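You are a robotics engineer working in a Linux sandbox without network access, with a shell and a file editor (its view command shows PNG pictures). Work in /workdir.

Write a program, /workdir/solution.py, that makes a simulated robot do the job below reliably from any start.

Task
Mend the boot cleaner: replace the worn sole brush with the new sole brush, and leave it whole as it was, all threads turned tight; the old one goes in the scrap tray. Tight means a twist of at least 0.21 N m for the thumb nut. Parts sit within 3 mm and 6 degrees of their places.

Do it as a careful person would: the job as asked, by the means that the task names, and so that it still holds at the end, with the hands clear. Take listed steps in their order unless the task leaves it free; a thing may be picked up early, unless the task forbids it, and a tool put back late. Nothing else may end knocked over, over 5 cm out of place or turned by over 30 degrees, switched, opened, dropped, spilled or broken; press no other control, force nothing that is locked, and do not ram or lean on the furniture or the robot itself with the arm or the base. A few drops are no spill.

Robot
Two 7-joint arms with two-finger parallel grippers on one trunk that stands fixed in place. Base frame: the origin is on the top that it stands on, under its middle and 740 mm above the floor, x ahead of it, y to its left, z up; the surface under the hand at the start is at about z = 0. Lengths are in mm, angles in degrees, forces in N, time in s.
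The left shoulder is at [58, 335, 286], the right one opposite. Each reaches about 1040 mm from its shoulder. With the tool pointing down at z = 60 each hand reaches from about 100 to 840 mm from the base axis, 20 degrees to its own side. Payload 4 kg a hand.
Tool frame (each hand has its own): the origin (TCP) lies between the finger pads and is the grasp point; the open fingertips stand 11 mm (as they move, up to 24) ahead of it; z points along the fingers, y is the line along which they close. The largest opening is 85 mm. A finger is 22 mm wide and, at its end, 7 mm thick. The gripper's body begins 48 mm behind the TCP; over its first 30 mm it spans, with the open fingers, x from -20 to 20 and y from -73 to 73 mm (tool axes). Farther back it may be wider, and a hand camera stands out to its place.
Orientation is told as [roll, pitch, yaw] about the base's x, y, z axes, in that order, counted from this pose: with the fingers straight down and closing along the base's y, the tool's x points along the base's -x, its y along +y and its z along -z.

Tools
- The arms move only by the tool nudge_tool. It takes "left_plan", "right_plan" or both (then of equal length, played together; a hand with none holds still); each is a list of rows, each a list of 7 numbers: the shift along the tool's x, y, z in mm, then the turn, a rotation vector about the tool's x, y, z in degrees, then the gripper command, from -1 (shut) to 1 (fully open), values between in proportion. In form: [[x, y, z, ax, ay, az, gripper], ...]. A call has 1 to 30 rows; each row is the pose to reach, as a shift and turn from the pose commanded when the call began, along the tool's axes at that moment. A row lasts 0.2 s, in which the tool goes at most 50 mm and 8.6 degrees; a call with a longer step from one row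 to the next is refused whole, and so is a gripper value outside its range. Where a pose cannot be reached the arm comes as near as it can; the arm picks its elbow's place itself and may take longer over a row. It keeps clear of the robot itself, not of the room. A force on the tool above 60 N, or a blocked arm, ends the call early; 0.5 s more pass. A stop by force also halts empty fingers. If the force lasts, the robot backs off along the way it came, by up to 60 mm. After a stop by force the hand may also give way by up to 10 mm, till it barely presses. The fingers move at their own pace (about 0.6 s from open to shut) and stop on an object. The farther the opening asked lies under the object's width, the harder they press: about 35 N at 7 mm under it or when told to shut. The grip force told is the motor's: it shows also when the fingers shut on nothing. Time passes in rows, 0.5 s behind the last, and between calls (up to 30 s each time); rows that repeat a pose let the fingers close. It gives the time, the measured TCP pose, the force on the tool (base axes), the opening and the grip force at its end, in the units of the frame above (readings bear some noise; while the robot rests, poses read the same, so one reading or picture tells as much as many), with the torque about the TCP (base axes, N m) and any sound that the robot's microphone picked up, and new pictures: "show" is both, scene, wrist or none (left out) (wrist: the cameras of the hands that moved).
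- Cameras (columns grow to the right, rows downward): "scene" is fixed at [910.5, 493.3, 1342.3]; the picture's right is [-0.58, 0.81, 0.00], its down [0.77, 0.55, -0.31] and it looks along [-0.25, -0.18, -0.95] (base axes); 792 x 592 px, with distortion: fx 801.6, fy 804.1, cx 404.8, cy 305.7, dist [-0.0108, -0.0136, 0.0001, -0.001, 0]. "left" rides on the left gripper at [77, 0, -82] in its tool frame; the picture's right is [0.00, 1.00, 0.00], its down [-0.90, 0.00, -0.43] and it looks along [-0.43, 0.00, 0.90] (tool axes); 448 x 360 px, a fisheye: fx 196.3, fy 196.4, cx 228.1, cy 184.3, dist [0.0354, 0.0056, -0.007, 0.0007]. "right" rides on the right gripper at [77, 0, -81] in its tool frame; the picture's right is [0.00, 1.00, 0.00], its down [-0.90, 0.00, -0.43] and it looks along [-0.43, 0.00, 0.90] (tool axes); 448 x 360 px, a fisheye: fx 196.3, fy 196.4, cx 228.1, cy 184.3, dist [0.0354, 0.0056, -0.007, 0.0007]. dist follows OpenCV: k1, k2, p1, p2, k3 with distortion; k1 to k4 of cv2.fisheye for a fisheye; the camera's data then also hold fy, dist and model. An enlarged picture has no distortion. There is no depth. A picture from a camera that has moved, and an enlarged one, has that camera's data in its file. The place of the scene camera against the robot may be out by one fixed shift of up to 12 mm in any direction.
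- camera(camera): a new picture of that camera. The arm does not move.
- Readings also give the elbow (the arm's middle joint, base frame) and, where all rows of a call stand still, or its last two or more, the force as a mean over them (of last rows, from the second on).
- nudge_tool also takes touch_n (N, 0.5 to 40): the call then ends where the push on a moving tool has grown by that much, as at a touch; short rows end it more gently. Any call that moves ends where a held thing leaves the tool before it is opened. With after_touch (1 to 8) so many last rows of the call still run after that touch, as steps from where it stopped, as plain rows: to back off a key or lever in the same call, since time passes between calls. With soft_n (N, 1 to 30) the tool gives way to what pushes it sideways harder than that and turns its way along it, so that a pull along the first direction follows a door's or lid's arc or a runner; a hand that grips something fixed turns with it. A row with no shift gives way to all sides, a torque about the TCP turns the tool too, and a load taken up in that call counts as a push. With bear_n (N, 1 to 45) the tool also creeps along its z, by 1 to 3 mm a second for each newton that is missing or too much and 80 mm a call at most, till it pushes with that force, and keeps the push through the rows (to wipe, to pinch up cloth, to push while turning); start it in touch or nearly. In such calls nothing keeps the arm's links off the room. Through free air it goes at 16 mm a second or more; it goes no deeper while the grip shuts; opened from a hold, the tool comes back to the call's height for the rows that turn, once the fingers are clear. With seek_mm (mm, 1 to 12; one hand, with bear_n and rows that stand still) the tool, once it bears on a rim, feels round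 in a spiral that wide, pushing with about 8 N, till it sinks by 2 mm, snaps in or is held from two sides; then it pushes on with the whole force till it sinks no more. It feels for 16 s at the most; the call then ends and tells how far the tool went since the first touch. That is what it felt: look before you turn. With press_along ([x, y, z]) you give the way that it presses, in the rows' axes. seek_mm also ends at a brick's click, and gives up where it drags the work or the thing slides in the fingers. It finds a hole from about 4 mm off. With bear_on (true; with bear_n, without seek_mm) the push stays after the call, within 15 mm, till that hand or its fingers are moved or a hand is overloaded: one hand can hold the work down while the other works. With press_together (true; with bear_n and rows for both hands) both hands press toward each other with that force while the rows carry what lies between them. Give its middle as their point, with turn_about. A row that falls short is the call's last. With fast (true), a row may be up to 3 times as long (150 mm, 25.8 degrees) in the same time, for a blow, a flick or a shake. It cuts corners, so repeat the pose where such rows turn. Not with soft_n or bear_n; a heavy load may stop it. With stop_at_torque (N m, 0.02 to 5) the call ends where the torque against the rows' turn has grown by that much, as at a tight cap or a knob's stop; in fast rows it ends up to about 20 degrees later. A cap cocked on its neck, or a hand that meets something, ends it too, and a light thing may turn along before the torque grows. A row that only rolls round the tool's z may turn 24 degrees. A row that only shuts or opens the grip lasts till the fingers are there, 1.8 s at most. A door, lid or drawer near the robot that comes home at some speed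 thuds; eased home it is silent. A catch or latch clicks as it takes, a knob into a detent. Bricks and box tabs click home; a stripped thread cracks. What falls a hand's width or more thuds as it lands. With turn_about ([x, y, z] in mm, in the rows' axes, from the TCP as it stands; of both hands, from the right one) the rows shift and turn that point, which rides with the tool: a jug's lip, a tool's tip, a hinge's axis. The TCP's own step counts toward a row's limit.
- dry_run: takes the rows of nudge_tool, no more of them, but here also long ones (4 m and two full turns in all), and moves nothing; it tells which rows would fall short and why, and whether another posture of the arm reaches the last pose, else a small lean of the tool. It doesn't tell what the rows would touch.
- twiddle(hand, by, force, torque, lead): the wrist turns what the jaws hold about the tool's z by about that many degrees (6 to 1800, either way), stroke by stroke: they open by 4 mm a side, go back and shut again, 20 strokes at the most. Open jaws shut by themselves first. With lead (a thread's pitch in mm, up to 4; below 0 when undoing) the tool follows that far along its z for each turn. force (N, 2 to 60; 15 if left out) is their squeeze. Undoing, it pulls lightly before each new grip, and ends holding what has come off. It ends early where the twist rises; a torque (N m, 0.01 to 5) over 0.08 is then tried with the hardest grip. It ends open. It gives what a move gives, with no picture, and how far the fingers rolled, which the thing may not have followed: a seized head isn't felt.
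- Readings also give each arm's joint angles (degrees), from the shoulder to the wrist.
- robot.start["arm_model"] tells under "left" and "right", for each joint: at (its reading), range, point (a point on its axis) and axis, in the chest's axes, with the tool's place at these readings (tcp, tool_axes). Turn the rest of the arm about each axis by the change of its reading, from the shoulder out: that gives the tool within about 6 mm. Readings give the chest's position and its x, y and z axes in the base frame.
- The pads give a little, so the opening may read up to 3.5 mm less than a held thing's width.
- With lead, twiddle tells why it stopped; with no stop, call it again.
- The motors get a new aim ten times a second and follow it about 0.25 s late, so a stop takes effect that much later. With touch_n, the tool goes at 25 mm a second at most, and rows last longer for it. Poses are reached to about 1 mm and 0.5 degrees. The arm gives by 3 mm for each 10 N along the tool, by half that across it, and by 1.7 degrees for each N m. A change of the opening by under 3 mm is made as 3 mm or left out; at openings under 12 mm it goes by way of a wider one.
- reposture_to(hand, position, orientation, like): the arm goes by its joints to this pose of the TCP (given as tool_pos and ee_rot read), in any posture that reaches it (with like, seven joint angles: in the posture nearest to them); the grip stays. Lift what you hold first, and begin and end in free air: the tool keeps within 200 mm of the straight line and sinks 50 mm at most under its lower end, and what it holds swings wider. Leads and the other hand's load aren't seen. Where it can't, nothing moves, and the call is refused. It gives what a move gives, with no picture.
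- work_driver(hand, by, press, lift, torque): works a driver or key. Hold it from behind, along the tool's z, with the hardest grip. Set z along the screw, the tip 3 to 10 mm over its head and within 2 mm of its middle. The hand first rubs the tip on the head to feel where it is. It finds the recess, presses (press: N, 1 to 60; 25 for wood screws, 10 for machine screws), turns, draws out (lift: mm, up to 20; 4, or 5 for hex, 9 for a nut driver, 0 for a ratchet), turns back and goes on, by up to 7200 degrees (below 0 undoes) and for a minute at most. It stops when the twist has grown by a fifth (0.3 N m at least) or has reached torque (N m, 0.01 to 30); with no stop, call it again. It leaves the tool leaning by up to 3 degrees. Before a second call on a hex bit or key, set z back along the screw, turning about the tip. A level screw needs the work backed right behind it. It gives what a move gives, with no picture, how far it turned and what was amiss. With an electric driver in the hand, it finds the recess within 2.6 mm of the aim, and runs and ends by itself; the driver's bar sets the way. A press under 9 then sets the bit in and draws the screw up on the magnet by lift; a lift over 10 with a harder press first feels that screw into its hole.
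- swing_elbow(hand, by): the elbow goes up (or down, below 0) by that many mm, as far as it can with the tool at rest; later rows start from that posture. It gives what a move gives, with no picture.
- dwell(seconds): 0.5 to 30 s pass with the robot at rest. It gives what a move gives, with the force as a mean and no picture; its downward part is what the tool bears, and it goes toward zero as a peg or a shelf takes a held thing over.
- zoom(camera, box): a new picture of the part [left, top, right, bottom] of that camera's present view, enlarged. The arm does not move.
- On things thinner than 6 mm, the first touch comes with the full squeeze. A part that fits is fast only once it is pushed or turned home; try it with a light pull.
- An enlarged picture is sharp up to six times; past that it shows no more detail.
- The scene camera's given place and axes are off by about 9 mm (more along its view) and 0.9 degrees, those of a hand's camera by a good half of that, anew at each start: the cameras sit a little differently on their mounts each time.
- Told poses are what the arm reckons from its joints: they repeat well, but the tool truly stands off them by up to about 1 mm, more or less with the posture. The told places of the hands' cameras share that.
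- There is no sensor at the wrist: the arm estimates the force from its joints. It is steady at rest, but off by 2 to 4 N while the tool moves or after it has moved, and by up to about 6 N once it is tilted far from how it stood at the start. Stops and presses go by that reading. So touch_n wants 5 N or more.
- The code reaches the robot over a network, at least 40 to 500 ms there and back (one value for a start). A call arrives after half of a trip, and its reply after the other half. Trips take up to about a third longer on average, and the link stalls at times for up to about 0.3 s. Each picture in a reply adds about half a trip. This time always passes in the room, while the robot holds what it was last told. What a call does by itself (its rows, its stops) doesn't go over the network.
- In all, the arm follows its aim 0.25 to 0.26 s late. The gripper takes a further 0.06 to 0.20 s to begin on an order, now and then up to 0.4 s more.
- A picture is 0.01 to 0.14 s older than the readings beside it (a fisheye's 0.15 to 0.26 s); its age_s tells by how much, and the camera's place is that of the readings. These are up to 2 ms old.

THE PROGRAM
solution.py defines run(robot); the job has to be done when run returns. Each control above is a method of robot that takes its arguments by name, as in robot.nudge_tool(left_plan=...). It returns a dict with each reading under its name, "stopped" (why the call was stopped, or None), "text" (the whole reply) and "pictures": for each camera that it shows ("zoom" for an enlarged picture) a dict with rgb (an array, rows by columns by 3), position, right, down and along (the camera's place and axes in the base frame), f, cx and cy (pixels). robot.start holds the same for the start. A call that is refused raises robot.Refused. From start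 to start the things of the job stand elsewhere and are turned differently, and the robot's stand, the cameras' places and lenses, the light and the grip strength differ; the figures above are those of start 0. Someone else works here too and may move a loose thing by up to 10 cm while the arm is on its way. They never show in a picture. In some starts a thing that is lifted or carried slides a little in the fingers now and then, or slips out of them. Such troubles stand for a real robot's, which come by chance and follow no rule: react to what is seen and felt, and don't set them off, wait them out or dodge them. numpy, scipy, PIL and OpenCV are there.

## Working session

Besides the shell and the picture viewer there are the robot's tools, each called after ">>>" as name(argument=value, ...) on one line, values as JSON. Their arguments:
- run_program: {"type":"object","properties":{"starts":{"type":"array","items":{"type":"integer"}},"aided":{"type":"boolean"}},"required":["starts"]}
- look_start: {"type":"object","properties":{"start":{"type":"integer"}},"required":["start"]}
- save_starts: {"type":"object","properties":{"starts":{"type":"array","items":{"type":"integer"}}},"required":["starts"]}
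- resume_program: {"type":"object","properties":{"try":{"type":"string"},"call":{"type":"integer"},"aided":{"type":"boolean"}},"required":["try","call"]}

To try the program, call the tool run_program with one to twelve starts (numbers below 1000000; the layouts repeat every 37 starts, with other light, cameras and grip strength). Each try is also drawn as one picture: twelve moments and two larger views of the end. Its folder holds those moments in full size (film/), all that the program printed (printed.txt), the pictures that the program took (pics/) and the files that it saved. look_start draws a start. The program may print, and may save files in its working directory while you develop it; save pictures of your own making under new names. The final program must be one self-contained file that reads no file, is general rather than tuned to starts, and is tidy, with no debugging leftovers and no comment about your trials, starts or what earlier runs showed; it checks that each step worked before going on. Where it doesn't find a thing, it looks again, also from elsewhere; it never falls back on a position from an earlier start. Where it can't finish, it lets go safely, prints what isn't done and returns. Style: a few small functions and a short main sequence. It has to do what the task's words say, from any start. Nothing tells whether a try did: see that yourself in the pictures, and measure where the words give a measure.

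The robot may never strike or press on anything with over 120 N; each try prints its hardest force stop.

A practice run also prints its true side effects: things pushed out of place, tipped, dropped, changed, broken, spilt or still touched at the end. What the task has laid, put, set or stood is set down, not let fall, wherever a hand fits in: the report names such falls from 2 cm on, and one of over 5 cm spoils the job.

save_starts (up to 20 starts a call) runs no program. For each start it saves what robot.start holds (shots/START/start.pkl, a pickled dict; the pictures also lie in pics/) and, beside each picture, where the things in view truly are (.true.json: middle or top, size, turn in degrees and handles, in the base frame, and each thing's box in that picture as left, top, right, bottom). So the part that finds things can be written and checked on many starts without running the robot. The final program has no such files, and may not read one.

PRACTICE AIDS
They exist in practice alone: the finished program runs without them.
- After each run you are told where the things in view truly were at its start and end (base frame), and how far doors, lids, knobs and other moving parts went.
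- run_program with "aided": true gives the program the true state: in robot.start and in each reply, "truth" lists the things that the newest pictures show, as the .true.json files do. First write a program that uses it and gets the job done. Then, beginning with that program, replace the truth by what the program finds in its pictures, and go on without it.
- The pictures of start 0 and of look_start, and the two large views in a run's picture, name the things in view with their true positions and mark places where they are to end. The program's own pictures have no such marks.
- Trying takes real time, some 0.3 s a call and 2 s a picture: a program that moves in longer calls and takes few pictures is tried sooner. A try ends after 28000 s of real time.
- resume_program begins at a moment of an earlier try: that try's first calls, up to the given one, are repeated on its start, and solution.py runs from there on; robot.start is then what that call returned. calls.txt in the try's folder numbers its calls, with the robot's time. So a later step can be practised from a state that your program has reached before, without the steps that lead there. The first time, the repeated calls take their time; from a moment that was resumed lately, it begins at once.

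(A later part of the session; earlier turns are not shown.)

```bash
cd /workdir && ls && wc -l src/* && cat src/f_job.py
```

```text
__pycache__
dev
pics
runs
shots
solution.py
src
start0
   94 src/a_geometry.py
  126 src/b_shapes.py
  210 src/c_vision.py
   77 src/d_table.py
  206 src/e_arm.py
  603 src/f_job.py
 1316 total

# ---------------------------------------------------------------- the job

FAIR_MATCH, GOOD_MATCH, SEATED, ATTEMPTS = 0.35, 0.5, 2.0, 14
STROKE, STROKE_ROWS, TIGHT = 252.0, 18, 0.4
CALIBRATION_VIEWS = [(115, 0, 380), (-115, 0, 380), (-115, 0, 200), (0, 0, 200), (115, 0, 200),
                     (90, 110, 220), (90, -110, 220)]  # the hand's roll, sideways shift and height


class Job:
    """What is known of the table and the things on it, and the steps of the work."""

    def __init__(self, robot):
        self.robot, self.table, self.snags = robot, Table(), []
        self.arms, self.arm = [Arm(robot, side) for side in FEET], None
        self.base, self.tray = Thing("base", BASE), Thing("scrap tray", TRAY)
        self.new = Thing("new sole brush", NEW_BRUSH, self.base, pose(z=14))
        self.worn = Thing("worn sole brush", WORN_BRUSH, self.base, pose(z=14), True)
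        self.frame = Thing("keeper frame", FRAME, self.base, pose(z=30), True)
        ends = [pose(POST_X, yaw=180), pose(-POST_X)]
        self.sides = [Thing("side brush", SIDE_BRUSH, self.base, raised(end, 34), True) for end in ends]
        self.nuts = [Thing("thumb nut", NUT, self.base, raised(end, THREAD_END), True) for end in ends]
        self.things = [self.base, self.tray, self.new, self.worn, self.frame, *self.sides, *self.nuts]

    def solids(self, *but):
        """The room taken by the trunk and by the things that are not in a hand."""
        but += tuple(arm.load for arm in self.arms)
        return TRUNK + [solid for thing in self.things if thing not in but for solid in thing.solids]

    # ------------------------------------------------------------ moving about

    def use(self, arm):
        """Makes this the working arm and parks the other."""
        for other in self.arms:
            if other is not arm and not other.parked:
                self.arm = other
                other.follow([at_height(other.aim, max(other.aim[2, 3], min(TALL + 50, other.ceiling(other.aim))))])
                other.park(True)
        self.arm = arm
        arm.park(False)
        if any(np.abs(arm.read("joint angles")[2:5:2]) > [60, 90]) and not arm.load:
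            self.hover(arm.from_polar(480, 0, 420, 0))
            arm.unwind()

    def travel(self, goal):
        """Takes the hand to the goal, or as low over it as is safe, clear of all that is known."""
        arm, load = self.arm, self.arm.load
        heights, bodies = self.table.heights(self.solids()), [(hand_blocks(arm.opening) + [CAMERA], pose())]
        if load:
            bodies.append((load.shape.blocks, arm.hold))
            heights[heights > 0] += 0.3 * load.shape.length * load.astray  # an unsure hold may let it hang lower
            if headroom(relief(TRUNK), underside(load.shape.blocks, load.pose)) < -30:  # under the trunk's beam
                arm.feel(pose(*60 * arm.aim[:2, 3] / norm(arm.aim[:2, 3])) @ arm.aim)
        path = arm.arc(goal)
        safe = [T[2, 3] + 15 - min(headroom(heights, underside(blocks, T @ at)) for blocks, at in bodies) for T in path]
        path = [at_height(T, max(T[2, 3], *safe)) for T in path]
        first, last = (at_height(T, min(T[2, 3], arm.ceiling(T))) for T in (path[0], path[-1]))
        end = at_height(last, min(max(goal[2, 3], safe[-1]), last[2, 3]))
        arm.follow([first, *map(arm.drawn_in, path), last, end, end, end], pace=30 if load else 45)
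        arm.raise_elbow()

    def hover(self, hand):
        """Takes the empty hand as near to this pose as it gets."""
        with suppress(Setback):
            self.travel(self.arm.within_reach(hand))

    # ------------------------------------------------------------ looking

    def view(self, thing, hand=None):
        """An enlarged view of the thing, from the hand pose if one is given."""
        if hand is not None:
            self.hover(hand)
        return self.arm.view(apply(thing.pose, thing.shape.corners))

    def spot_in(self, views, thing):
        """Seeks the thing all over the table; tells whether it showed."""
        places = grid(span(450, slack_for(thing.shape)), span(680, slack_for(thing.shape)))
        places = places[relief(self.solids(thing))[cell_of(places + [530, 0])] == 0]
        T, score = max((search(view, thing.shape, pose(530), places) for view in views), key=lambda match: match[1])
        thing.pose = T if score > (0.25 if thing is self.base else 0.55) else None
        return thing.pose is not None

    def lookouts(self):
        """Arms and hand poses from which the whole table shows."""
        return [(arm, arm.from_polar(480, np.sign(arm.foot[1]) * min(azimuth, 10), 420, -2 * azimuth))
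                for arm in self.arms for azimuth in (-40, 0, 40)]

    def find(self, views, thing):
        """Seeks the thing in the views, then from the lookouts."""
        lookouts = self.lookouts()
        while not self.spot_in(views, thing):
            if not lookouts:
                raise Unfinished(f"the {thing.name} is not to be seen")
            arm, lookout = lookouts.pop(0)
            self.use(arm)
            self.hover(lookout)
            views = [arm.view(), View(self.robot.camera(camera="scene")["pictures"]["scene"])]

    def survey(self, base):
        """Finds the things, charts the table round the base and reserves a spot for each part that will come off."""
        first = [View(picture) for picture in self.robot.start["pictures"].values()]
        self.find(first, base)
        arm, views = self.nearest_arm(base.pose), []
        self.use(arm)
        for roll in np.sign(arm.polar(arm.aim)[3] or 1) * np.array([115, 0, -115]):
            self.hover(arm.rolled(at_height(base.pose, 400), roll))
            views.append(arm.view())
        base.pose = search(views[1], BASE, base.pose, square(60, 14))[0]
        self.table.chart(views, self.solids())
        self.calibrate()
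        for view in views:
            view.pose = view.told @ arm.mount
        for thing in (self.tray, self.new):
            if not self.spot_in(views, thing):
                self.find(first, thing)
        self.table.chart(views, self.solids())
        for part in (self.frame, *self.sides, *self.nuts):
            self.reserve(part)

    def calibrate(self):
        """Learns how the working hand's camera sits from views of the base."""
        arm, views = self.arm, []
        turn = np.sign(arm.polar(arm.aim)[3] or 1)
        for roll, y, z in CALIBRATION_VIEWS:
            views.append(self.view(self.base, arm.rolled(at_height(self.base.pose, z), turn * roll) @ pose(y=y)))
        arm.mount, self.base.pose, error = calibrate(views, self.base.pose, self.solids(self.base))
        if error > 1:
            raise Unfinished("the views of the cleaner do not agree")
        arm.calibrated = True

    def take_up(self, arm):
        """Makes this the working arm, with its camera calibrated."""
        self.use(arm)
        if not arm.calibrated:
            self.calibrate()

    def fit(self, thing, hand):
        """Refines the thing's pose if it shows from the hand pose close to where it is expected; tells whether so."""
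        view = self.view(thing, hand)
        T, _ = best_match(view, thing.shape, thing.pose, square(8, 1.5), thing.shape.yaws(4, 2), 2)
        T, share = refine(view, thing.shape, T, FLAT, self.solids(thing))
        if share > FAIR_MATCH:
            thing.pose = T
        return share > FAIR_MATCH

    def locate(self, thing, hand):
        """Measures the thing from the hand pose; seeks it farther off if it has moved."""
        before = thing.pose
        if self.fit(thing, hand):
            return
        others = [other for other in self.things if other is thing or other.seated and thing is self.base]
        for reach, roll in ((130, 0), (130, 90), (220, -90), (300, 0)):
            self.hover(self.arm.rolled(raised(before, 140 + reach), roll) @ pose(60))
            places = square(reach, slack_for(thing.shape))
            places = places[relief(self.solids(*others))[cell_of(places + before[:2, 3])] < before[2, 3] + 5]
            T = search(self.arm.view(), thing.shape, before, places)[0]
            thing.pose = T @ min(thing.shape.turns, key=lambda turn: norm(step_between(before, T @ turn)[3:]))
            if self.fit(thing, pose(*(thing.pose - before)[:3, 3]) @ hand):
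                return
            thing.pose = before
        thing.astray = True
        raise Setback(f"the {thing.name} is not where it was")

    def measure_hold(self, lifted):
        """Measures how the load sits in the fingers, where it may slide or pivot once lifted; tells if it showed."""
        arm, part = self.arm, self.arm.load
        if part is self.worn:
            return True
        shape, others, view = part.shape, self.solids(), self.view(part)
        shifts, slides = (grid(span(8, 1), span(2, 1), falls) @ arm.aim[:3, :3].T for falls in ([0], span(9, 1.5) - 5))
        pivots = [inv(arm.hold) @ pose(pitch=pitch) @ arm.hold for pitch in span(10, 2)]
        shifted = best_match(view, shape, part.pose, shifts, [pose()], 1)[0]
        guesses = [(part.pose, FLAT), (shifted, FLAT)]
        if lifted:
            guesses[:0] = [(shifted, LEVEL),
                           (best_match(view, shape, levelled(part.pose), slides, [pose()], 1)[0], LEVEL),
                           (best_match(view, shape, part.pose, slides, pivots, 1)[0], HELD)]
        needed = GOOD_MATCH
        for guess, freedom in guesses:
            T, share = refine(view, shape, guess, freedom, others)
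            if share > needed:
                arm.hold, needed = inv(arm.aim) @ T, share + 0.1
        return needed > GOOD_MATCH

    def sits(self, part):
        """Tells whether the part shows in its seat, looking from a second side if need be."""
        arm, first = self.arm, self.arm.polar(self.arm.aim)[3]
        over = at_height(self.base.pose @ part.seat, max(part.seat[2, 3] + 110, 180))
        for roll in (first, first - np.copysign(70, first)):
            self.locate(self.base, arm.rolled(over, roll))
            seat = self.base.pose @ part.seat
            T, share = refine(arm.view(apply(seat, part.shape.corners)), part.shape, seat, FLAT, self.solids(part))
            if share > FAIR_MATCH and apart(T, seat) < 4:
                return True
        return False

    def track_down(self, part):
        """Seeks a small part that has fallen, by its colour and nearest first, and works out how it lies."""
        dull = [self.base, self.frame, self.worn] + [self.new] * self.new.seated
        ground = [(T, box) for thing in dull for T, box in thing.solids if box[1, 2] < POST_TOP]
        known = ground + [(T, box + [[-6], [6]]) for T, box in self.solids(part, *dull)]
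        floor = relief(ground)
        surface = np.dstack([RASTER[..., :2], floor + 5])
        unsearched = self.table.bare & (self.table.heights([], 30) == 0)
        distance = norm(RASTER - part.pose[:3, 3] * [1, 1, 0], axis=2)
        lookouts = [(self.arm, self.arm.rolled(at_height(part.pose, 340), roll)) for roll in (0, 110, -110)]
        for arm, lookout in lookouts + self.lookouts():
            self.use(arm)
            self.hover(lookout)
            yellow = stain(arm.view(), surface, known)[1] & unsearched
            yellow = ndimage.gaussian_filter(np.float32(yellow), part.shape.length / 3 / CELL)
            if yellow.max() < 0.35:
                continue
            cell = np.unravel_index(np.where(yellow < 0.35, np.inf, distance / 300 - yellow).argmin(), CELLS)
            place, views, off = surface[cell], [], norm(RASTER - RASTER[cell], axis=2)
            self.take_up(self.nearest_arm(pose(*place)))
            for roll in (-110, 0, 110):
                self.hover(self.arm.rolled(raised(pose(*place), 140), roll) @ pose(-40))
                views.append(self.arm.view(place + 1.3 * part.shape.length * grid([-1, 1], [-1, 1], [0, 1])))
            fits = [resting_pose(views, part.shape, np.r_[place[:2], z], known) for z in np.unique(floor[off < 20])]
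            T, overlap = max(fits, key=lambda fit: fit[1])
            if overlap > 0.6:
                part.pose = T
                return
            unsearched &= off > 50
        raise Unfinished(f"the {part.name} is not to be found")

    # ------------------------------------------------------------ planning

    def nearest_arm(self, T):
        return min(self.arms, key=lambda arm: abs(arm.polar(T)[0] - 470) + 100 * (arm is not self.arm))

    def cost(self, arm, part, T, grip, heights):
        """How awkward it is to hold the part at T by this grip; infinite where the arm cannot."""
        hand = T @ grip
        squeeze = max(0, -headroom(heights, underside(hand_blocks(part.shape.width + 12) + [CAMERA], hand)))
        snags = sum(apart(hand, snag) < 3 and abs(hand[:3, 1] @ snag[:3, 1]) > 0.99 for snag in self.snags)
        return 10 * squeeze + 150 * snags + arm.strain(hand, rise=self.clear_height(part, T))

    def plan(self, part, goal=None, arms=None):
        """The best arm, grip and turn of the goal for taking the part there; no arm if none reaches both."""
        ignored = [thing for thing in self.things if thing in (part, self.tray) or thing.seated]
        heights, best, least = self.table.heights(self.solids(*ignored), 0), (None, None, None), np.inf
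        around = heights if part.seated else self.table.heights(self.solids(part), 0)
        for arm, grip in product(arms or self.arms, part.shape.grips):
            start = self.cost(arm, part, levelled(part.pose), grip, around) + 60 * (arm is not self.arm)
            start += norm(grip[:2, 3]) + 25 * (part.shape is SIDE_BRUSH and grip[0, 0] < 0)
            for turn in part.shape.turns if start < least else []:
                total = start + 300 * (part is self.frame and turn[0, 0] < 0)
                total += 0 if goal is None else self.cost(arm, part, goal @ turn, grip, heights)
                if total < least:
                    best, least = (arm, grip, turn), total
        return best

    def roomiest(self, part, teams, otherwise=None):
        """The best place near the part where all of one team, each an arm with its grip, can stand it."""
        solids = self.solids(part)
        for other in self.things:
            for T in (other.spot, None if other.seated else other.pose):
                if T is not None and other is not part and other.shape.width:
                    solids += [(T, box) for box in other.shape.blocks + [block(40, other.shape.width + 70, 0, 1)]]
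        room, heights = self.table.room(solids), self.table.heights(solids)
        places = RASTER[self.table.firm & (room > 20)][::2]
        merit = (0.4 if part.shape in RESTS else 0.1) * np.minimum(self.table.inland[cell_of(places)], 150)
        merit += 0.3 * np.minimum(norm(places, axis=1), 240) - 0.06 * norm(places - part.pose[:3, 3], axis=1)
< truncated lines 282-328 >
...p):
        """Measures the part, grips it and lifts it clear."""
        arm, seated = self.arm, part.seated
        arm.opening = min(part.shape.width + 24, 85)
        self.locate(self.base if seated else part, raised(part.pose @ grip, 130 if part.shape.length > 100 else 70))
        hand, rise = levelled(part.pose) @ grip, self.clear_height(part, part.pose)
        if not seated and np.isinf(arm.strain(hand)):
            raise Setback(f"the {part.name} has moved out of the {arm.side} hand's reach")
        self.grasp(part, hand)
        if not seated and not self.measure_hold(lifted=False):
            arm.load = None
            raise Setback(f"the {part.name} is not held as planned")
        if arm.feel(raised(hand, 8), 7 if part.shape is NUT else 12, pace=2) or arm.feel(raised(hand, rise), 12):
            arm.feel(hand, 12)
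            arm.load, part.pose, part.seated = None, hand @ inv(grip), seated
            raise Setback(f"the {part.name} does not come free")

    def ease_in(self, hand, gap, attempt):
        """Works the load past the edge that holds it a gap above the hand pose, more widely at each attempt."""
        arm = self.arm
        if arm.load.shape is SIDE_BRUSH and gap < 10:
            over_post = pose(*(arm.aim @ arm.hold - hand @ arm.hold)[:2, 3]) @ hand
            levels = np.arange(gap + 1.5, 0, -0.4)
            sways = [raised(over_post, z) @ pose(y=(1.5 + attempt / 2) * (-1) ** i) for i, z in enumerate(levels)]
            arm.follow(sways + [over_post], pace=1.5)
        elif arm.load is self.frame and arm.load.pose[2, 3] > POST_TOP - 10:
            # Bearing on a post's top would pivot the long frame in the fingers, so it is only wiggled.
            wiggles = [arm.aim @ pose(1.5 * np.cos(i), 1.5 * np.sin(i), 0, np.sin(2.6 * i)) for i in range(19)]
            arm.follow(wiggles + [arm.aim])
        else:
            arm.seek()

    def lower(self, hand, fitted):
        """Feels its way down to the hand pose, easing a fitted part in; gives the height that is left."""
        arm, floor = self.arm, hand[2, 3]
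        for attempt in range(6 if fitted else 2):
            if fitted and attempt:
                self.ease_in(hand, arm.pose[2, 3] - floor, attempt)
            if not (arm.aim[2, 3] > floor + 7 and arm.feel(at_height(arm.aim, floor + 7))):
                arm.feel(at_height(arm.aim, floor - 10), pace=1.5)
            if arm.pose[2, 3] < floor + SEATED:
                break
        return arm.pose[2, 3] - floor

    def place(self, part, support, seat):
        """Lowers the load to its seat on the support (or on the table) and lets go once it rests there."""
        arm, fitted = self.arm, support is self.base
        goal = (support.pose if support else pose()) @ seat
        rise = self.clear_height(part, goal)
        self.travel(raised(levelled(goal @ inv(arm.hold)), rise if support else 30))
        if not self.measure_hold(lifted=True) and fitted:
            raise Setback(f"the {part.name} sits awry in the fingers")
        hand = goal @ inv(arm.hold)
        if fitted:
            arm.line_up(raised(hand, rise - 6))
        else:
            arm.follow([raised(hand, max(rise, arm.aim[2, 3] - hand[2, 3]))] * 2)
        gap = self.lower(hand, fitted)
        if not -6 < gap < (SEATED if fitted else 15 if support else 8):
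            if not support:
                self.table.bare &= relief([(goal, box) for box in part.shape.blocks]) == 0
                part.astray, arm.baulked = arm.baulked, True  # at a second spot, the hold is to blame
            if arm.rise(max(rise - gap, 20)):
                arm.load, part.astray = None, True
            raise Setback(f"the {part.name} did not come down on its place")
        arm.let_go(part.shape)
        part.pose, part.seated = goal, fitted

    def reach_round(self, arm, part, heading):
        """The handiest way for the arm to grip the part across its heading, leaning, askew or off centre if need be:
        its cost, the level pose round the part's core and the hand's pose."""
        heights, ways = np.mean([self.table.heights(self.solids(part), margin) for margin in (0, 5)], axis=0), []
        yaws = range(0, 360, 30 if part.shape.round and abs(part.pose[2, 2]) > 0.9 else 180)
        for yaw, skew, lean in product(yaws, (0, -10, 10, 90) if part.shape.round else (0,), span(36, 2)):
            middle = pose(*apply(part.pose, part.shape.core), heading + yaw)
            centred = leaning(part, middle @ pose(yaw=skew), arm.polar(middle)[1], lean)
            effort = 8 * abs(lean) + 15 * abs(arm.polar(centred)[5]) + abs(skew)
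            for shift in span(2, 1) * max(4, part.shape.length / 9) if np.isfinite(arm.strain(centred)) else (0,):
                hand = pose(*shift * levelled(centred)[:3, 0]) @ centred
                ways.append((self.cost(arm, part, hand, pose(), heights) + effort + 4 * abs(shift), middle, hand))
        return min(ways, key=lambda way: way[0])

    def fetch(self, part, heading, leans=(0,)):
        """Brings a part to a roomy spot and gives the grips there that lean by the given angles along its heading."""
        ways = {arm: self.reach_round(arm, part, heading) for arm in self.arms}
        for arm, (cost, middle, hand) in sorted(ways.items(), key=lambda way: way[1][0]):
            toward = min(yaw_of(middle), yaw_of(middle) + 180, key=lambda yaw: abs(wrap(yaw - heading)))
            foot = at_height(middle, lowest(part.shape.blocks, part.pose))
            grips = [inv(foot) @ T for T in (hand, *(leaning(part, middle, toward, lean) for lean in leans))]
            if np.isfinite(cost) and (spot := self.roomiest(part, [[(arm, grip) for grip in grips]])) is not None:
                self.take_up(arm)
                part.astray = True
                self.grasp(part, hand)
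                self.travel(spot @ grips[0])
                arm.set_down()
                return [spot @ grip for grip in grips[1:]]
        raise Unfinished(f"the {part.name} cannot be handled where it lies")

    def turn_up(self, part, angle):
        """Turns a toppled part toward upright by rocking the hand from one lean to the other."""
        start, end = self.fetch(part, bearing(part.pose[:2, 2]), (angle / 2, -angle / 2))
        self.arm.follow([raised(start, 40)])
        self.grasp(part, start)
        self.arm.follow([raised(start, 35), raised(end, 35)], pace=30)
        self.arm.set_down()

    def recover(self, part):
        """Finds a part that has gone astray; if it has toppled, turns it toward upright by up to a quarter turn."""
        if self.arm.load:
            self.arm.set_down()
        fall, seat = levelled(part.pose), self.base.pose @ part.seat
        if part.shape not in RESTS:
            part.pose = at_height(fall, seat[2, 3] if apart(fall, seat) < 40 else 0)
        elif apart(fall, seat) < 10 and self.sits(part):
            part.seated = True
        else:
            self.track_down(part)
        tilt = tilt_of(part.pose)
        part.astray = tilt > 5
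        if tilt > 30:
            self.turn_up(part, min(tilt, 80))
        elif part.astray:
            self.fetch(part, yaw_of(part.pose))

    def make_room(self, part):
        """Stands elsewhere the loose parts that the fingers keep meeting on their way to this one."""
        hand = underside(hand_blocks(85), self.snags[-1])
        for other in (self.new, self.frame, *self.sides, *self.nuts):
            if other is not part and not other.seated and headroom(relief(other.solids), hand) < 0:
                self.snags = []
                self.reserve(other)
                self.persist(self.lay_down, other, may_make_room=False)

    def persist(self, work, part, may_make_room=True):
        """Does a piece of work on the part, again after each setback."""
        for _ in range(ATTEMPTS):
            try:
                if may_make_room and len(self.snags) > 2:
                    self.make_room(part)
                if not part.astray:
                    return work(part)
                self.recover(part)
            except Setback as setback:
                print(f"{setback}; trying again")
                with suppress(Setback):
                    if part.shape.width and not self.arm.load:
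                        self.arm.let_go(part.shape)
        raise Unfinished(f"the {part.name} could not be brought to its place")

    def move(self, part, support, seat):
        """Takes the part to its seat on the support (or on the table), by way of the table if no arm reaches both."""
        self.put_aside()
        goal = (support.pose if support else pose()) @ seat
        if not part.seated and (self.plan(part)[0] is None or len(self.snags) > 1):
            self.take_up(self.nearest_arm(part.pose))
            self.locate(part, self.arm.rolled(raised(part.pose, 120), 0))
            self.fetch(part, yaw_of(part.pose))
            raise Setback(f"the {part.name} had to be brought to a handier place")
        if self.plan(part, goal)[0] is None:
            self.hand_over(part, goal)
        arm, grip, turn = self.plan(part, goal)
        if arm is None:
            raise Unfinished(f"the {part.name} is out of reach")
        self.take_up(arm)
        if support:
            self.locate(support, at_height(goal @ turn @ grip, 180))
        self.pick(part, grip)
        self.place(part, support, seat @ turn)

    def put_aside(self):
        """Stands on the table whatever the hand still holds; for want of room, back where it stood."""
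        if (arm := self.arm) and (part := arm.load):
            grip = at_height(levelled(inv(arm.hold)), part.shape.grips[0][2, 3])
            self.place(part, None, self.free_spot(part, [[(arm, grip)]], arm.origin))

    def hand_over(self, part, goal):
        """Stands the part where the arm that reaches the goal can take it."""
        giver = self.plan(part)
        start, part.pose = (part.pose, part.seated), goal
        taker = self.plan(part)
        part.pose, part.seated = start
        if giver[0] is None or taker[0] is None:
            raise Unfinished(f"the {part.name} is out of reach")
        self.move(part, None, self.free_spot(part, [[giver[:2], (taker[0], giver[1])]]))

    def lay_down(self, part):
        """Stands the part on its spot, or on a new one if that has turned out to be taken."""
        if self.arm.load:
            self.put_aside()
        else:
            self.move(part, None, part.spot)

    def discard(self, part):
        self.move(part, self.tray, pose(z=4))
        self.locate(self.tray, raised(self.arm.aim, 120))
        if apart(part.pose, self.tray.pose) > 25:
            part.pose = at_height(part.pose, 0)
            raise Setback(f"the {part.name} is not in the scrap tray")

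    def put_in(self, part):
        part.spot = None
        self.move(part, self.base, part.seat)
        if not self.sits(part):
            raise Setback(f"the {part.name} does not show in its seat")

    def withdraw(self):
        """Sets down what the hand still holds and takes the hand clear."""
        if arm := self.arm:
            with suppress(Unfinished):
                if arm.load and not arm.load.astray:
                    self.put_aside()
            if arm.load:
                arm.set_down()
            arm.rise(max(250 - arm.aim[2, 3], 0))

    # ------------------------------------------------------------ the nuts

    def reach_nut(self, nut, roll):
        """Puts open fingers round the nut on its post, with the wrist rolled for a stroke."""
        arm = self.plan(nut)[0]
        if arm is None:
            raise Unfinished("a thumb nut is out of reach")
        self.take_up(arm)
        arm.opening = NUT.width + 14
        self.locate(self.base, arm.rolled(raised(nut.pose, 100), 0))
        hand = arm.rolled(nut.pose @ NUT.grips[0], roll)
        self.travel(raised(hand, 10))
        if arm.feel(hand):
            raise Setback("the fingers met something on their way to the thumb nut")

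    def stroke(self, nut, turn, press=0.0):
        """Turns the nut by turn degrees, following its thread, and rolls the open hand back; tells whether it bound."""
        arm, start, rise = self.arm, self.arm.aim, LEAD * turn / 360
        share = np.linspace(0, 1, STROKE_ROWS + 1)
        rows = [(np.array([0, 0, rise * s - press * (s > 0), 0, 0, turn * s]), NUT.width - 12) for s in share]
        bound = arm.play(rows, **({"stop_at_torque": 0.6} if turn < 0 else {}))
        if abs(arm.read("opening") - NUT.width) > 4:
            raise Setback("the thumb nut is not between the fingers")
        if bound:
            arm.set_opening(NUT.width + 14)
            return True
        arm.play([(np.array([0, 0, press * (s > 0), 0, 0, -turn * s]), NUT.width + 14) for s in share])
        arm.aim, nut.seat = raised(start, rise), raised(nut.seat, rise)
        return False

    def take_off(self, nut):
        """Undoes the nut and lays it on its spot."""
        if nut.seated:
            self.reach_nut(nut, -STROKE / 2)
            while nut.seat[2, 3] < THREAD_START + 0.5:
                self.stroke(nut, STROKE)
            nut.seat = at_height(nut.seat, THREAD_START)
            self.arm.let_go(NUT)
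        self.lay_down(nut)

    def put_on(self, nut):
        """Sets the nut on its post and turns it tight."""
        if not nut.seated:
            self.put_in(nut)
        self.reach_nut(nut, STROKE / 2)
        while nut.seat[2, 3] > THREAD_END + 2 and not self.stroke(nut, -STROKE, press=1.0):
            pass
        arm, stops = self.arm, 0
        for _ in range(8):
            arm.reply = self.robot.twiddle(hand=arm.side, by=540, torque=TIGHT, lead=LEAD)
            arm.aim, why = arm.pose, arm.reply["stopped"] or ""
            stops = stops + 1 if "rose to the torque" in why or "too hard" in why else 0
            if stops >= 2 and arm.aim[2, 3] < THREAD_END + NUT.grips[0][2, 3] + 3:
                return arm.let_go(NUT)
        raise Setback("the thumb nut did not come tight")


def run(robot):
    job = Job(robot)
    steps = [(job.survey, job.base),
             *((job.take_off, nut) for nut in job.nuts),
             *((job.lay_down, part) for part in (*job.sides, job.frame)),
             (job.discard, job.worn),
             *((job.put_in, part) for part in (job.new, job.frame, *job.sides[::-1])),
             *((job.put_on, nut) for nut in job.nuts[::-1])]
    try:
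        while steps:
            job.persist(*steps[0])
            steps.pop(0)
        print("The boot cleaner is mended.")
    except (Unfinished, robot.Refused) as reason:
        left = ", ".join(f"{work.__name__.replace('_', ' ')} the {part.name}" for work, part in steps)
        print(f"Stopped: {reason}. Not done: {left}.")
    try:
        job.withdraw()
    except (Unfinished, robot.Refused) as reason:
        print(f"The hand may not be clear: {reason}.")
```

```bash
cd /workdir && cat src/e_arm.py && cat src/d_table.py
```

```text
# ---------------------------------------------------------------- an arm

HAND_TO_TOOL, CAMERA_PLACE = np.array([-1, 1, -1] * 2), [-77, 0, 81.7]
SHOULDER, UPPER_ARM, FOREARM, WRIST = 286.0, 420.8, 314.4, 309.5
NEAREST, FARTHEST, MAX_ROLL = 250.0, 733.0, 140.0
BERTHS = [([0, 0, 0], 125.0), ([0, 0, WRIST], 155.0), (CAMERA_PLACE, 105.0)]  # from the other arm's foot


def wrist_of(T):
    return apply(T, [0, 0, WRIST])


def wrist_bend(T, out):
    """How far the wrist is bent inward for the hand pose T, with the elbow up and the wrist at out from the foot."""
    radius, height = norm(out, axis=-1), wrist_of(T)[2] - SHOULDER
    reach = np.clip(np.hypot(radius, height), NEAREST, FARTHEST)
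    droop = np.arccos((FOREARM ** 2 + reach ** 2 - UPPER_ARM ** 2) / (2 * FOREARM * reach))
    return np.degrees(np.arctan2(height, radius) - droop + np.arctan2(T[2, 2], -out @ T[:2, 2] / radius))


class Arm:
    """Moves one hand, keeps the pose last commanded (aim) and takes that hand's pictures."""

    def __init__(self, robot, side):
        self.robot, self.side, self.foot, self.other_foot = robot, side, FEET[side], FEET[side] * [1, -1]
        self.reply, self.lens, self.bias = robot.start, robot.start["pictures"][side], np.zeros(3)
        self.bias = self.lens["position"] - apply(self.pose, CAMERA_PLACE)
        self.aim, self.opening, self.camera = self.pose, 85.0, inv(self.pose) @ View(self.lens).told
        self.mount, self.calibrated, self.parked = np.eye(4), False, False
        self.load, self.hold, self.origin, self.baulked, self.faults = None, None, None, False, 0

    def read(self, name):
        return self.reply[f"{self.side}_{name}"]

    @property
    def pose(self):
        """The hand's measured pose, shifted to agree with the places told of its camera."""
        return pose(*(self.read("tool_pos") + self.bias), *self.read("ee_rot")[::-1])

    def polar(self, T):
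        """The wrist's radius and azimuth about the foot, the height of an upright hand under it,
        the roll away from a camera that points outward, and the two angles of the hand's lean."""
        out, (bank, pitch, yaw) = wrist_of(T)[:2] - self.foot, Rotation.from_matrix(T[:3, :3]).as_euler("xyz", True)
        return np.array([norm(out), bearing(out), wrist_of(T)[2] - WRIST, wrap(yaw - bearing(out) - 180), pitch, bank])

    def from_polar(self, radius, azimuth, z, roll, *lean):
        return pose(*self.foot, z + WRIST, azimuth) @ pose(radius, 0, 0, 180 + roll, *lean) @ pose(z=-WRIST)

    def rolled(self, T, roll):
        return self.from_polar(*self.polar(levelled(T))[:3], roll)

    def strain(self, T, shifts=0, rise=0):
        """How awkward it is to work at this pose, or at shifts of it, and to rise from there; infinite if it cannot."""
        xy, z = wrist_of(T)[:2] + shifts, wrist_of(T)[2]
        out, to_mast = xy - self.foot, MAST - self.foot
        radius, bend, roll = norm(out, axis=-1), wrist_bend(T, out), np.abs(wrap(yaw_of(T) - bearing(-out.T)))
        low, high = (np.hypot(radius, level - SHOULDER) for level in (z, z + max(rise, 70)))
        past_mast = norm(np.clip(out @ to_mast / radius ** 2, 0, 1)[..., None] * out - to_mast, axis=-1)
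        past_other = [norm(apply(T, point)[:2] + shifts - self.other_foot, axis=-1) - room for point, room in BERTHS]
        margins = np.array([low - NEAREST, FARTHEST - high, past_mast - 85, np.min(past_other, axis=0)])
        able = (margins > 0).all(0) & (roll < MAX_ROLL) & (xy[..., 0] > -30) & (0.4 * tilt_of(T) < bend) & (bend < 110)
        unease = np.maximum(45 - margins, 0).sum(0) + 0.5 * np.maximum(100 - margins[1], 0)
        return np.where(able, 100 * self.faults + 0.15 * roll + unease, np.inf)

    def ceiling(self, T):
        """The greatest height that the hand reaches at this place."""
        return SHOULDER - WRIST * T[2, 2] + np.sqrt(np.clip(FARTHEST ** 2 - self.polar(T)[0] ** 2, 0, 500 ** 2))

    def past_other_arm(self, T):
        for point, room in BERTHS:
            away = apply(T, point)[:2] - self.other_foot
            T = pose(*away * max(room / norm(away) - 1, 0)) @ T
        return T

    def drawn_in(self, T):
        """The pose, moved toward or away from the foot as far as need be for the arm to reach it."""
        radius, azimuth, z, *turns = self.polar(T)
        limits = np.square([NEAREST + 8, FARTHEST - 8]) - (z + WRIST - SHOULDER) ** 2
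        return self.from_polar(np.clip(radius, *np.sqrt(np.maximum(limits, 200 ** 2))), azimuth, z, *turns)

    def within_reach(self, T):
        """The upright pose nearest to T that the arm reaches, clear of the other arm."""
        T = self.drawn_in(self.past_other_arm(levelled(T)))
        return self.rolled(T, np.clip(self.polar(T)[3], -MAX_ROLL, MAX_ROLL))

    def play(self, rows, **options):
        """Runs rows of (step from the aim, opening); tells whether a touch or a twist ended them."""
        plan = [[*map(float, d * HAND_TO_TOOL), float(min(opening / 42.5 - 1, 1))] for d, opening in rows]
        self.reply = self.robot.nudge_tool(**{f"{self.side}_plan": plan}, **options)
        stopped, steps = self.reply["stopped"] or "", np.array([np.zeros(6)] + [d for d, _ in rows])
        touched = "force on the tool changed" in stopped or "torque grew" in stopped
        ends = np.linspace(steps[:-1], steps[1:], 400).reshape(-1, 6) if touched else steps[-1:]
        misses = ends - step_between(self.aim, self.pose)
        misses = norm(np.c_[misses[:, :3], wrap(misses[:, 3:])], axis=1)
        astray = misses.min() > 8 and steps.any() or stopped and not touched
        fell_short = astray or "out of reach" in self.reply["text"]
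        self.aim = self.pose if fell_short else self.aim @ step(ends[misses.argmin()])
        self.opening = rows[-1][1]
        if part := self.load:
            part.pose = self.aim @ self.hold
            if self.read("opening") < self.opening + 2:
                self.load, part.astray = None, True
                raise Setback(f"the {part.name} slipped from the fingers")
        if astray and steps.any():
            self.faults += 1
            raise Setback(f"the {self.side} arm did not get where it was sent")
        return touched

    def follow(self, poses, pace=45.0, **options):
        """Goes through the poses at pace mm a row at most; tells whether it was stopped."""
        rows = [self.aim]
        for T in poses:
            last, d = rows[-1], step_between(rows[-1], T)
            count = int(max(norm(d[:3]) / pace, norm(d[3:]) / 8)) + 1
            rows += [last @ step(d * (i + 1) / count) for i in range(count)]
        return any(self.play([(step_between(self.aim, T), self.opening) for T in rows[i:i + 21]], **options)
                   for i in range(1, len(rows), 21))

    def feel(self, T, force=6.0, pace=45.0):
        """Goes straight to T unless it touches something first; tells whether it did."""
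        return self.follow([T], pace, touch_n=force)

    def line_up(self, T):
        """Comes down to T from a little above, again until the readings show no lag from the joints' friction."""
        offset, aim = inv(self.pose) @ self.aim, T
        for _ in range(5):
            self.follow([raised(aim, 8), aim], pace=5)
            lag = step_between(self.pose @ offset, T) * [1, 1, 0, 0, 0, 1]
            if norm(lag * [1, 1, 1, 2, 2, 2]) < 0.35:
                return
            aim = aim @ step(lag)

    def seek(self):
        """Bears on the rim that holds the load up and feels round for the way in."""
        still = [[0, 0, 0, 0, 0, 0, self.opening / 42.5 - 1]] * 2
        self.reply = self.robot.nudge_tool(**{f"{self.side}_plan": still}, bear_n=10, seek_mm=4)
        self.aim = self.pose

    def set_opening(self, opening):
        self.play([(np.zeros(6), opening)])

    def rise(self, height):
        """Feels its way straight up, as far as the arm reaches; tells whether something held it back."""
        return self.feel(raised(self.aim, np.clip(self.ceiling(self.aim) - self.aim[2, 3], 0, height)), 15)

    def let_go(self, shape):
        self.load = None
        self.set_opening(min(shape.width + 18, 85))
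        self.rise(30)

    def set_down(self):
        """Lowers the load, however it is held, till it touches and lets go."""
        part = self.load
        self.feel(at_height(self.aim, 0), pace=1.5)
        self.let_go(part.shape)
        part.astray = True

    def arc(self, goal):
        """Poses on the way round the foot to the goal; the wrist stays off its stop."""
        start, end = self.polar(self.aim), self.polar(goal)
        wrist = -np.sign(self.foot[1]) * self.read("joint angles")[6]
        start[3] = wrist + wrap(start[3] - wrist)
        change = end - start
        length = norm([change[0], np.radians(change[1]) * max(start[0], end[0]), change[2]])
        count = int(max(length / 42, norm([change[1] + change[3], *change[4:]]) / 7.5)) + 1
        return [self.past_other_arm(self.from_polar(*(start + change * i / count))) for i in range(count + 1)]

    def raise_elbow(self):
        """Swings the elbow back over the line from shoulder to hand when it has drifted aside."""
        aside = apply(inv(pose(*self.foot, 0, self.polar(self.aim)[1])), self.read("elbow"))[1]
        if abs(aside) > 100:
            self.reply = self.robot.swing_elbow(hand=self.side, by=200)

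    def unwind(self):
        """Takes the arm to its plain posture at the pose where it stands."""
        try:
            self.reply = self.robot.reposture_to(
                hand=self.side, position=[*map(float, self.aim[:3, 3] - self.bias)],
                orientation=[0.0, 0.0, float(yaw_of(self.aim))], like=[0, 20, 0, 55, 0, 105, 0])
            self.aim = self.pose
        except self.robot.Refused as reason:
            print(f"the {self.side} arm keeps its posture: {reason}")

    def park(self, parked):
        """Raises the hand out of the other arm's way, or brings it back down."""
        ready = self.from_polar(360, 0, 480, 0)
        if parked != self.parked:
            self.follow(self.arc(ready) + [self.from_polar(330, 0, 660, 0) @ pose(pitch=40)] if parked else [ready])
            self.parked = parked

    def view(self, points=None):
        """A picture from the hand's camera, enlarged round the points if there are any."""
        if points is None:
            picture = self.robot.camera(camera=self.side)["pictures"][self.side]
        else:
            whole = View(self.lens)
            whole.pose = self.pose @ self.camera @ self.mount
            pixels = np.clip(whole.project(points), [70, 14], [378, 330])
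            middle, half = (pixels.max(0) + pixels.min(0)) / 2, np.maximum(np.ptp(pixels, axis=0) / 2 + 14, 38)
            box = np.clip(np.r_[middle - half, middle + half], 0, [448, 360] * 2)
            picture = self.robot.zoom(camera=self.side, box=[int(edge) for edge in box])["pictures"]["zoom"]
        view = View(picture, self.mount)
        self.aim = pose(*((view.told @ inv(self.camera)) - self.aim)[:3, 3]) @ self.aim
        view.solids = [(self.aim, box) for box in hand_blocks(self.read("opening"))]
        return view

# ---------------------------------------------------------------- the table

CELL, TALL = 5.0, 290.0
CORNER, CELLS = np.array([-400.0, -850.0]), (320, 340)
RASTER = (CELL * grid(*map(np.arange, CELLS), [0]) + [*CORNER, 0]).reshape(*CELLS, 3)
FEET = {"left": np.array([60.0, 330.0]), "right": np.array([60.0, -330.0])}
MAST = np.array([-55.0, 0.0])
TRUNK = [(pose(*foot), block(86, 86, 0, 340)) for foot in FEET.values()] + [
    (pose(), block(130, 96, 0, 110, x=-17)), (pose(), block(156, 56, 0, 110)), (pose(*MAST), block(44, 44, 0, 900))]


def cell_of(points):
    cells = np.clip(np.round((points[..., :2] - CORNER) / CELL).astype(int), 0, np.subtract(CELLS, 1))
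    return cells[..., 0], cells[..., 1]


def relief(solids):
    """The height of the solids over each cell."""
    heights = np.zeros(CELLS, np.float32)
    for corners in sorted((apply(T, grid(*box.T)) for T, box in solids), key=lambda corners: corners[:, 2].max()):
        cv2.fillConvexPoly(heights, cv2.convexHull(np.int32(cell_of(corners)[::-1]).T.copy()), corners[:, 2].max())
    return heights


def between_edges(steps, occupied):
    """Which lines of cells may be table and which surely are, given the long straight steps along them."""
    lines, used, edges = np.arange(len(steps)), np.flatnonzero(occupied), np.flatnonzero(steps > 300 / CELL)
    ends = np.array([edges[edges < used[0]].max(initial=0), edges[edges > used[-1]].min(initial=len(steps))])
    sure = np.where(np.abs(ends - used[[0, -1]]) < 200 / CELL, ends, used[[0, -1]])
    return [(lines > first) & (lines < last) for first, last in (ends, sure)]


class Table:
    """Where the top is bare of unknown things, where one stands (tall), where it is surely there (firm),
    and how far each cell lies from its edges (inland)."""

    def __init__(self):
        self.bare = self.firm = self.inland = np.zeros(CELLS, bool)
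        self.tall = ~self.bare

    def chart(self, views, solids):
        occupied = relief(solids) > 0
        nearby = ndimage.binary_dilation(occupied, iterations=12) & ~ndimage.binary_dilation(occupied, iterations=4)
        bare, foreign, steps = np.zeros(CELLS), np.zeros(CELLS), [0, 0]
        for view in views:
            colours = view.sample(view.project(RASTER))
            colours[hidden(view.pose[:3, 3], RASTER, solids + view.solids)] = np.nan
            change = cv2.blur(np.nan_to_num(colours - np.nanmedian(colours[nearby], axis=0), nan=9), (3, 3))
            light = change.mean(2)
            seen, tint = light < 0.8, norm(change - light[..., None], axis=2)
            like = (tint < 0.04) & (np.abs(light) < 0.5)
            bare, foreign = bare + like, foreign + (seen & ~like)
            for axis in (0, 1):
                ahead, behind = np.roll(change, 2, axis), np.roll(change, -2, axis)
                jump = norm(ahead - behind, axis=2) + 3 * (ahead - behind).std(axis=2)
                edge = (jump > 0.15) & (jump < 3) & (np.roll(like, 3, axis) | np.roll(like, -3, axis))
                runs = ndimage.binary_opening(edge, np.ones((1, 20) if axis == 0 else (20, 1)))
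                steps[axis] = np.maximum(steps[axis], runs.sum(1 - axis))
        core = ndimage.binary_erosion(occupied, iterations=3)
        maybe, sure = map(np.outer, *(between_edges(steps[axis], core.any(1 - axis)) for axis in (0, 1)))
        self.bare = maybe & ndimage.binary_opening((bare > foreign) | occupied, iterations=3)
        self.inland = CELL * ndimage.distance_transform_edt(np.pad(maybe, 1))[1:-1, 1:-1]
        self.firm = ndimage.binary_erosion(sure, iterations=6)
        self.tall = maybe & ndimage.binary_opening((bare <= foreign) & (foreign > 0), iterations=5)

    def heights(self, solids, margin=10):
        size = 1 + 2 * round(margin / CELL)
        return cv2.dilate(np.maximum(relief(solids), np.float32(TALL) * self.tall), np.ones((size, size), np.uint8))

    def room(self, solids):
        """How far each cell lies from the next one that is not bare."""
        return CELL * ndimage.distance_transform_edt(self.bare & (relief(solids) == 0))


def headroom(heights, points):
    return (points[..., 2] - heights[cell_of(points)]).min(-1)
```

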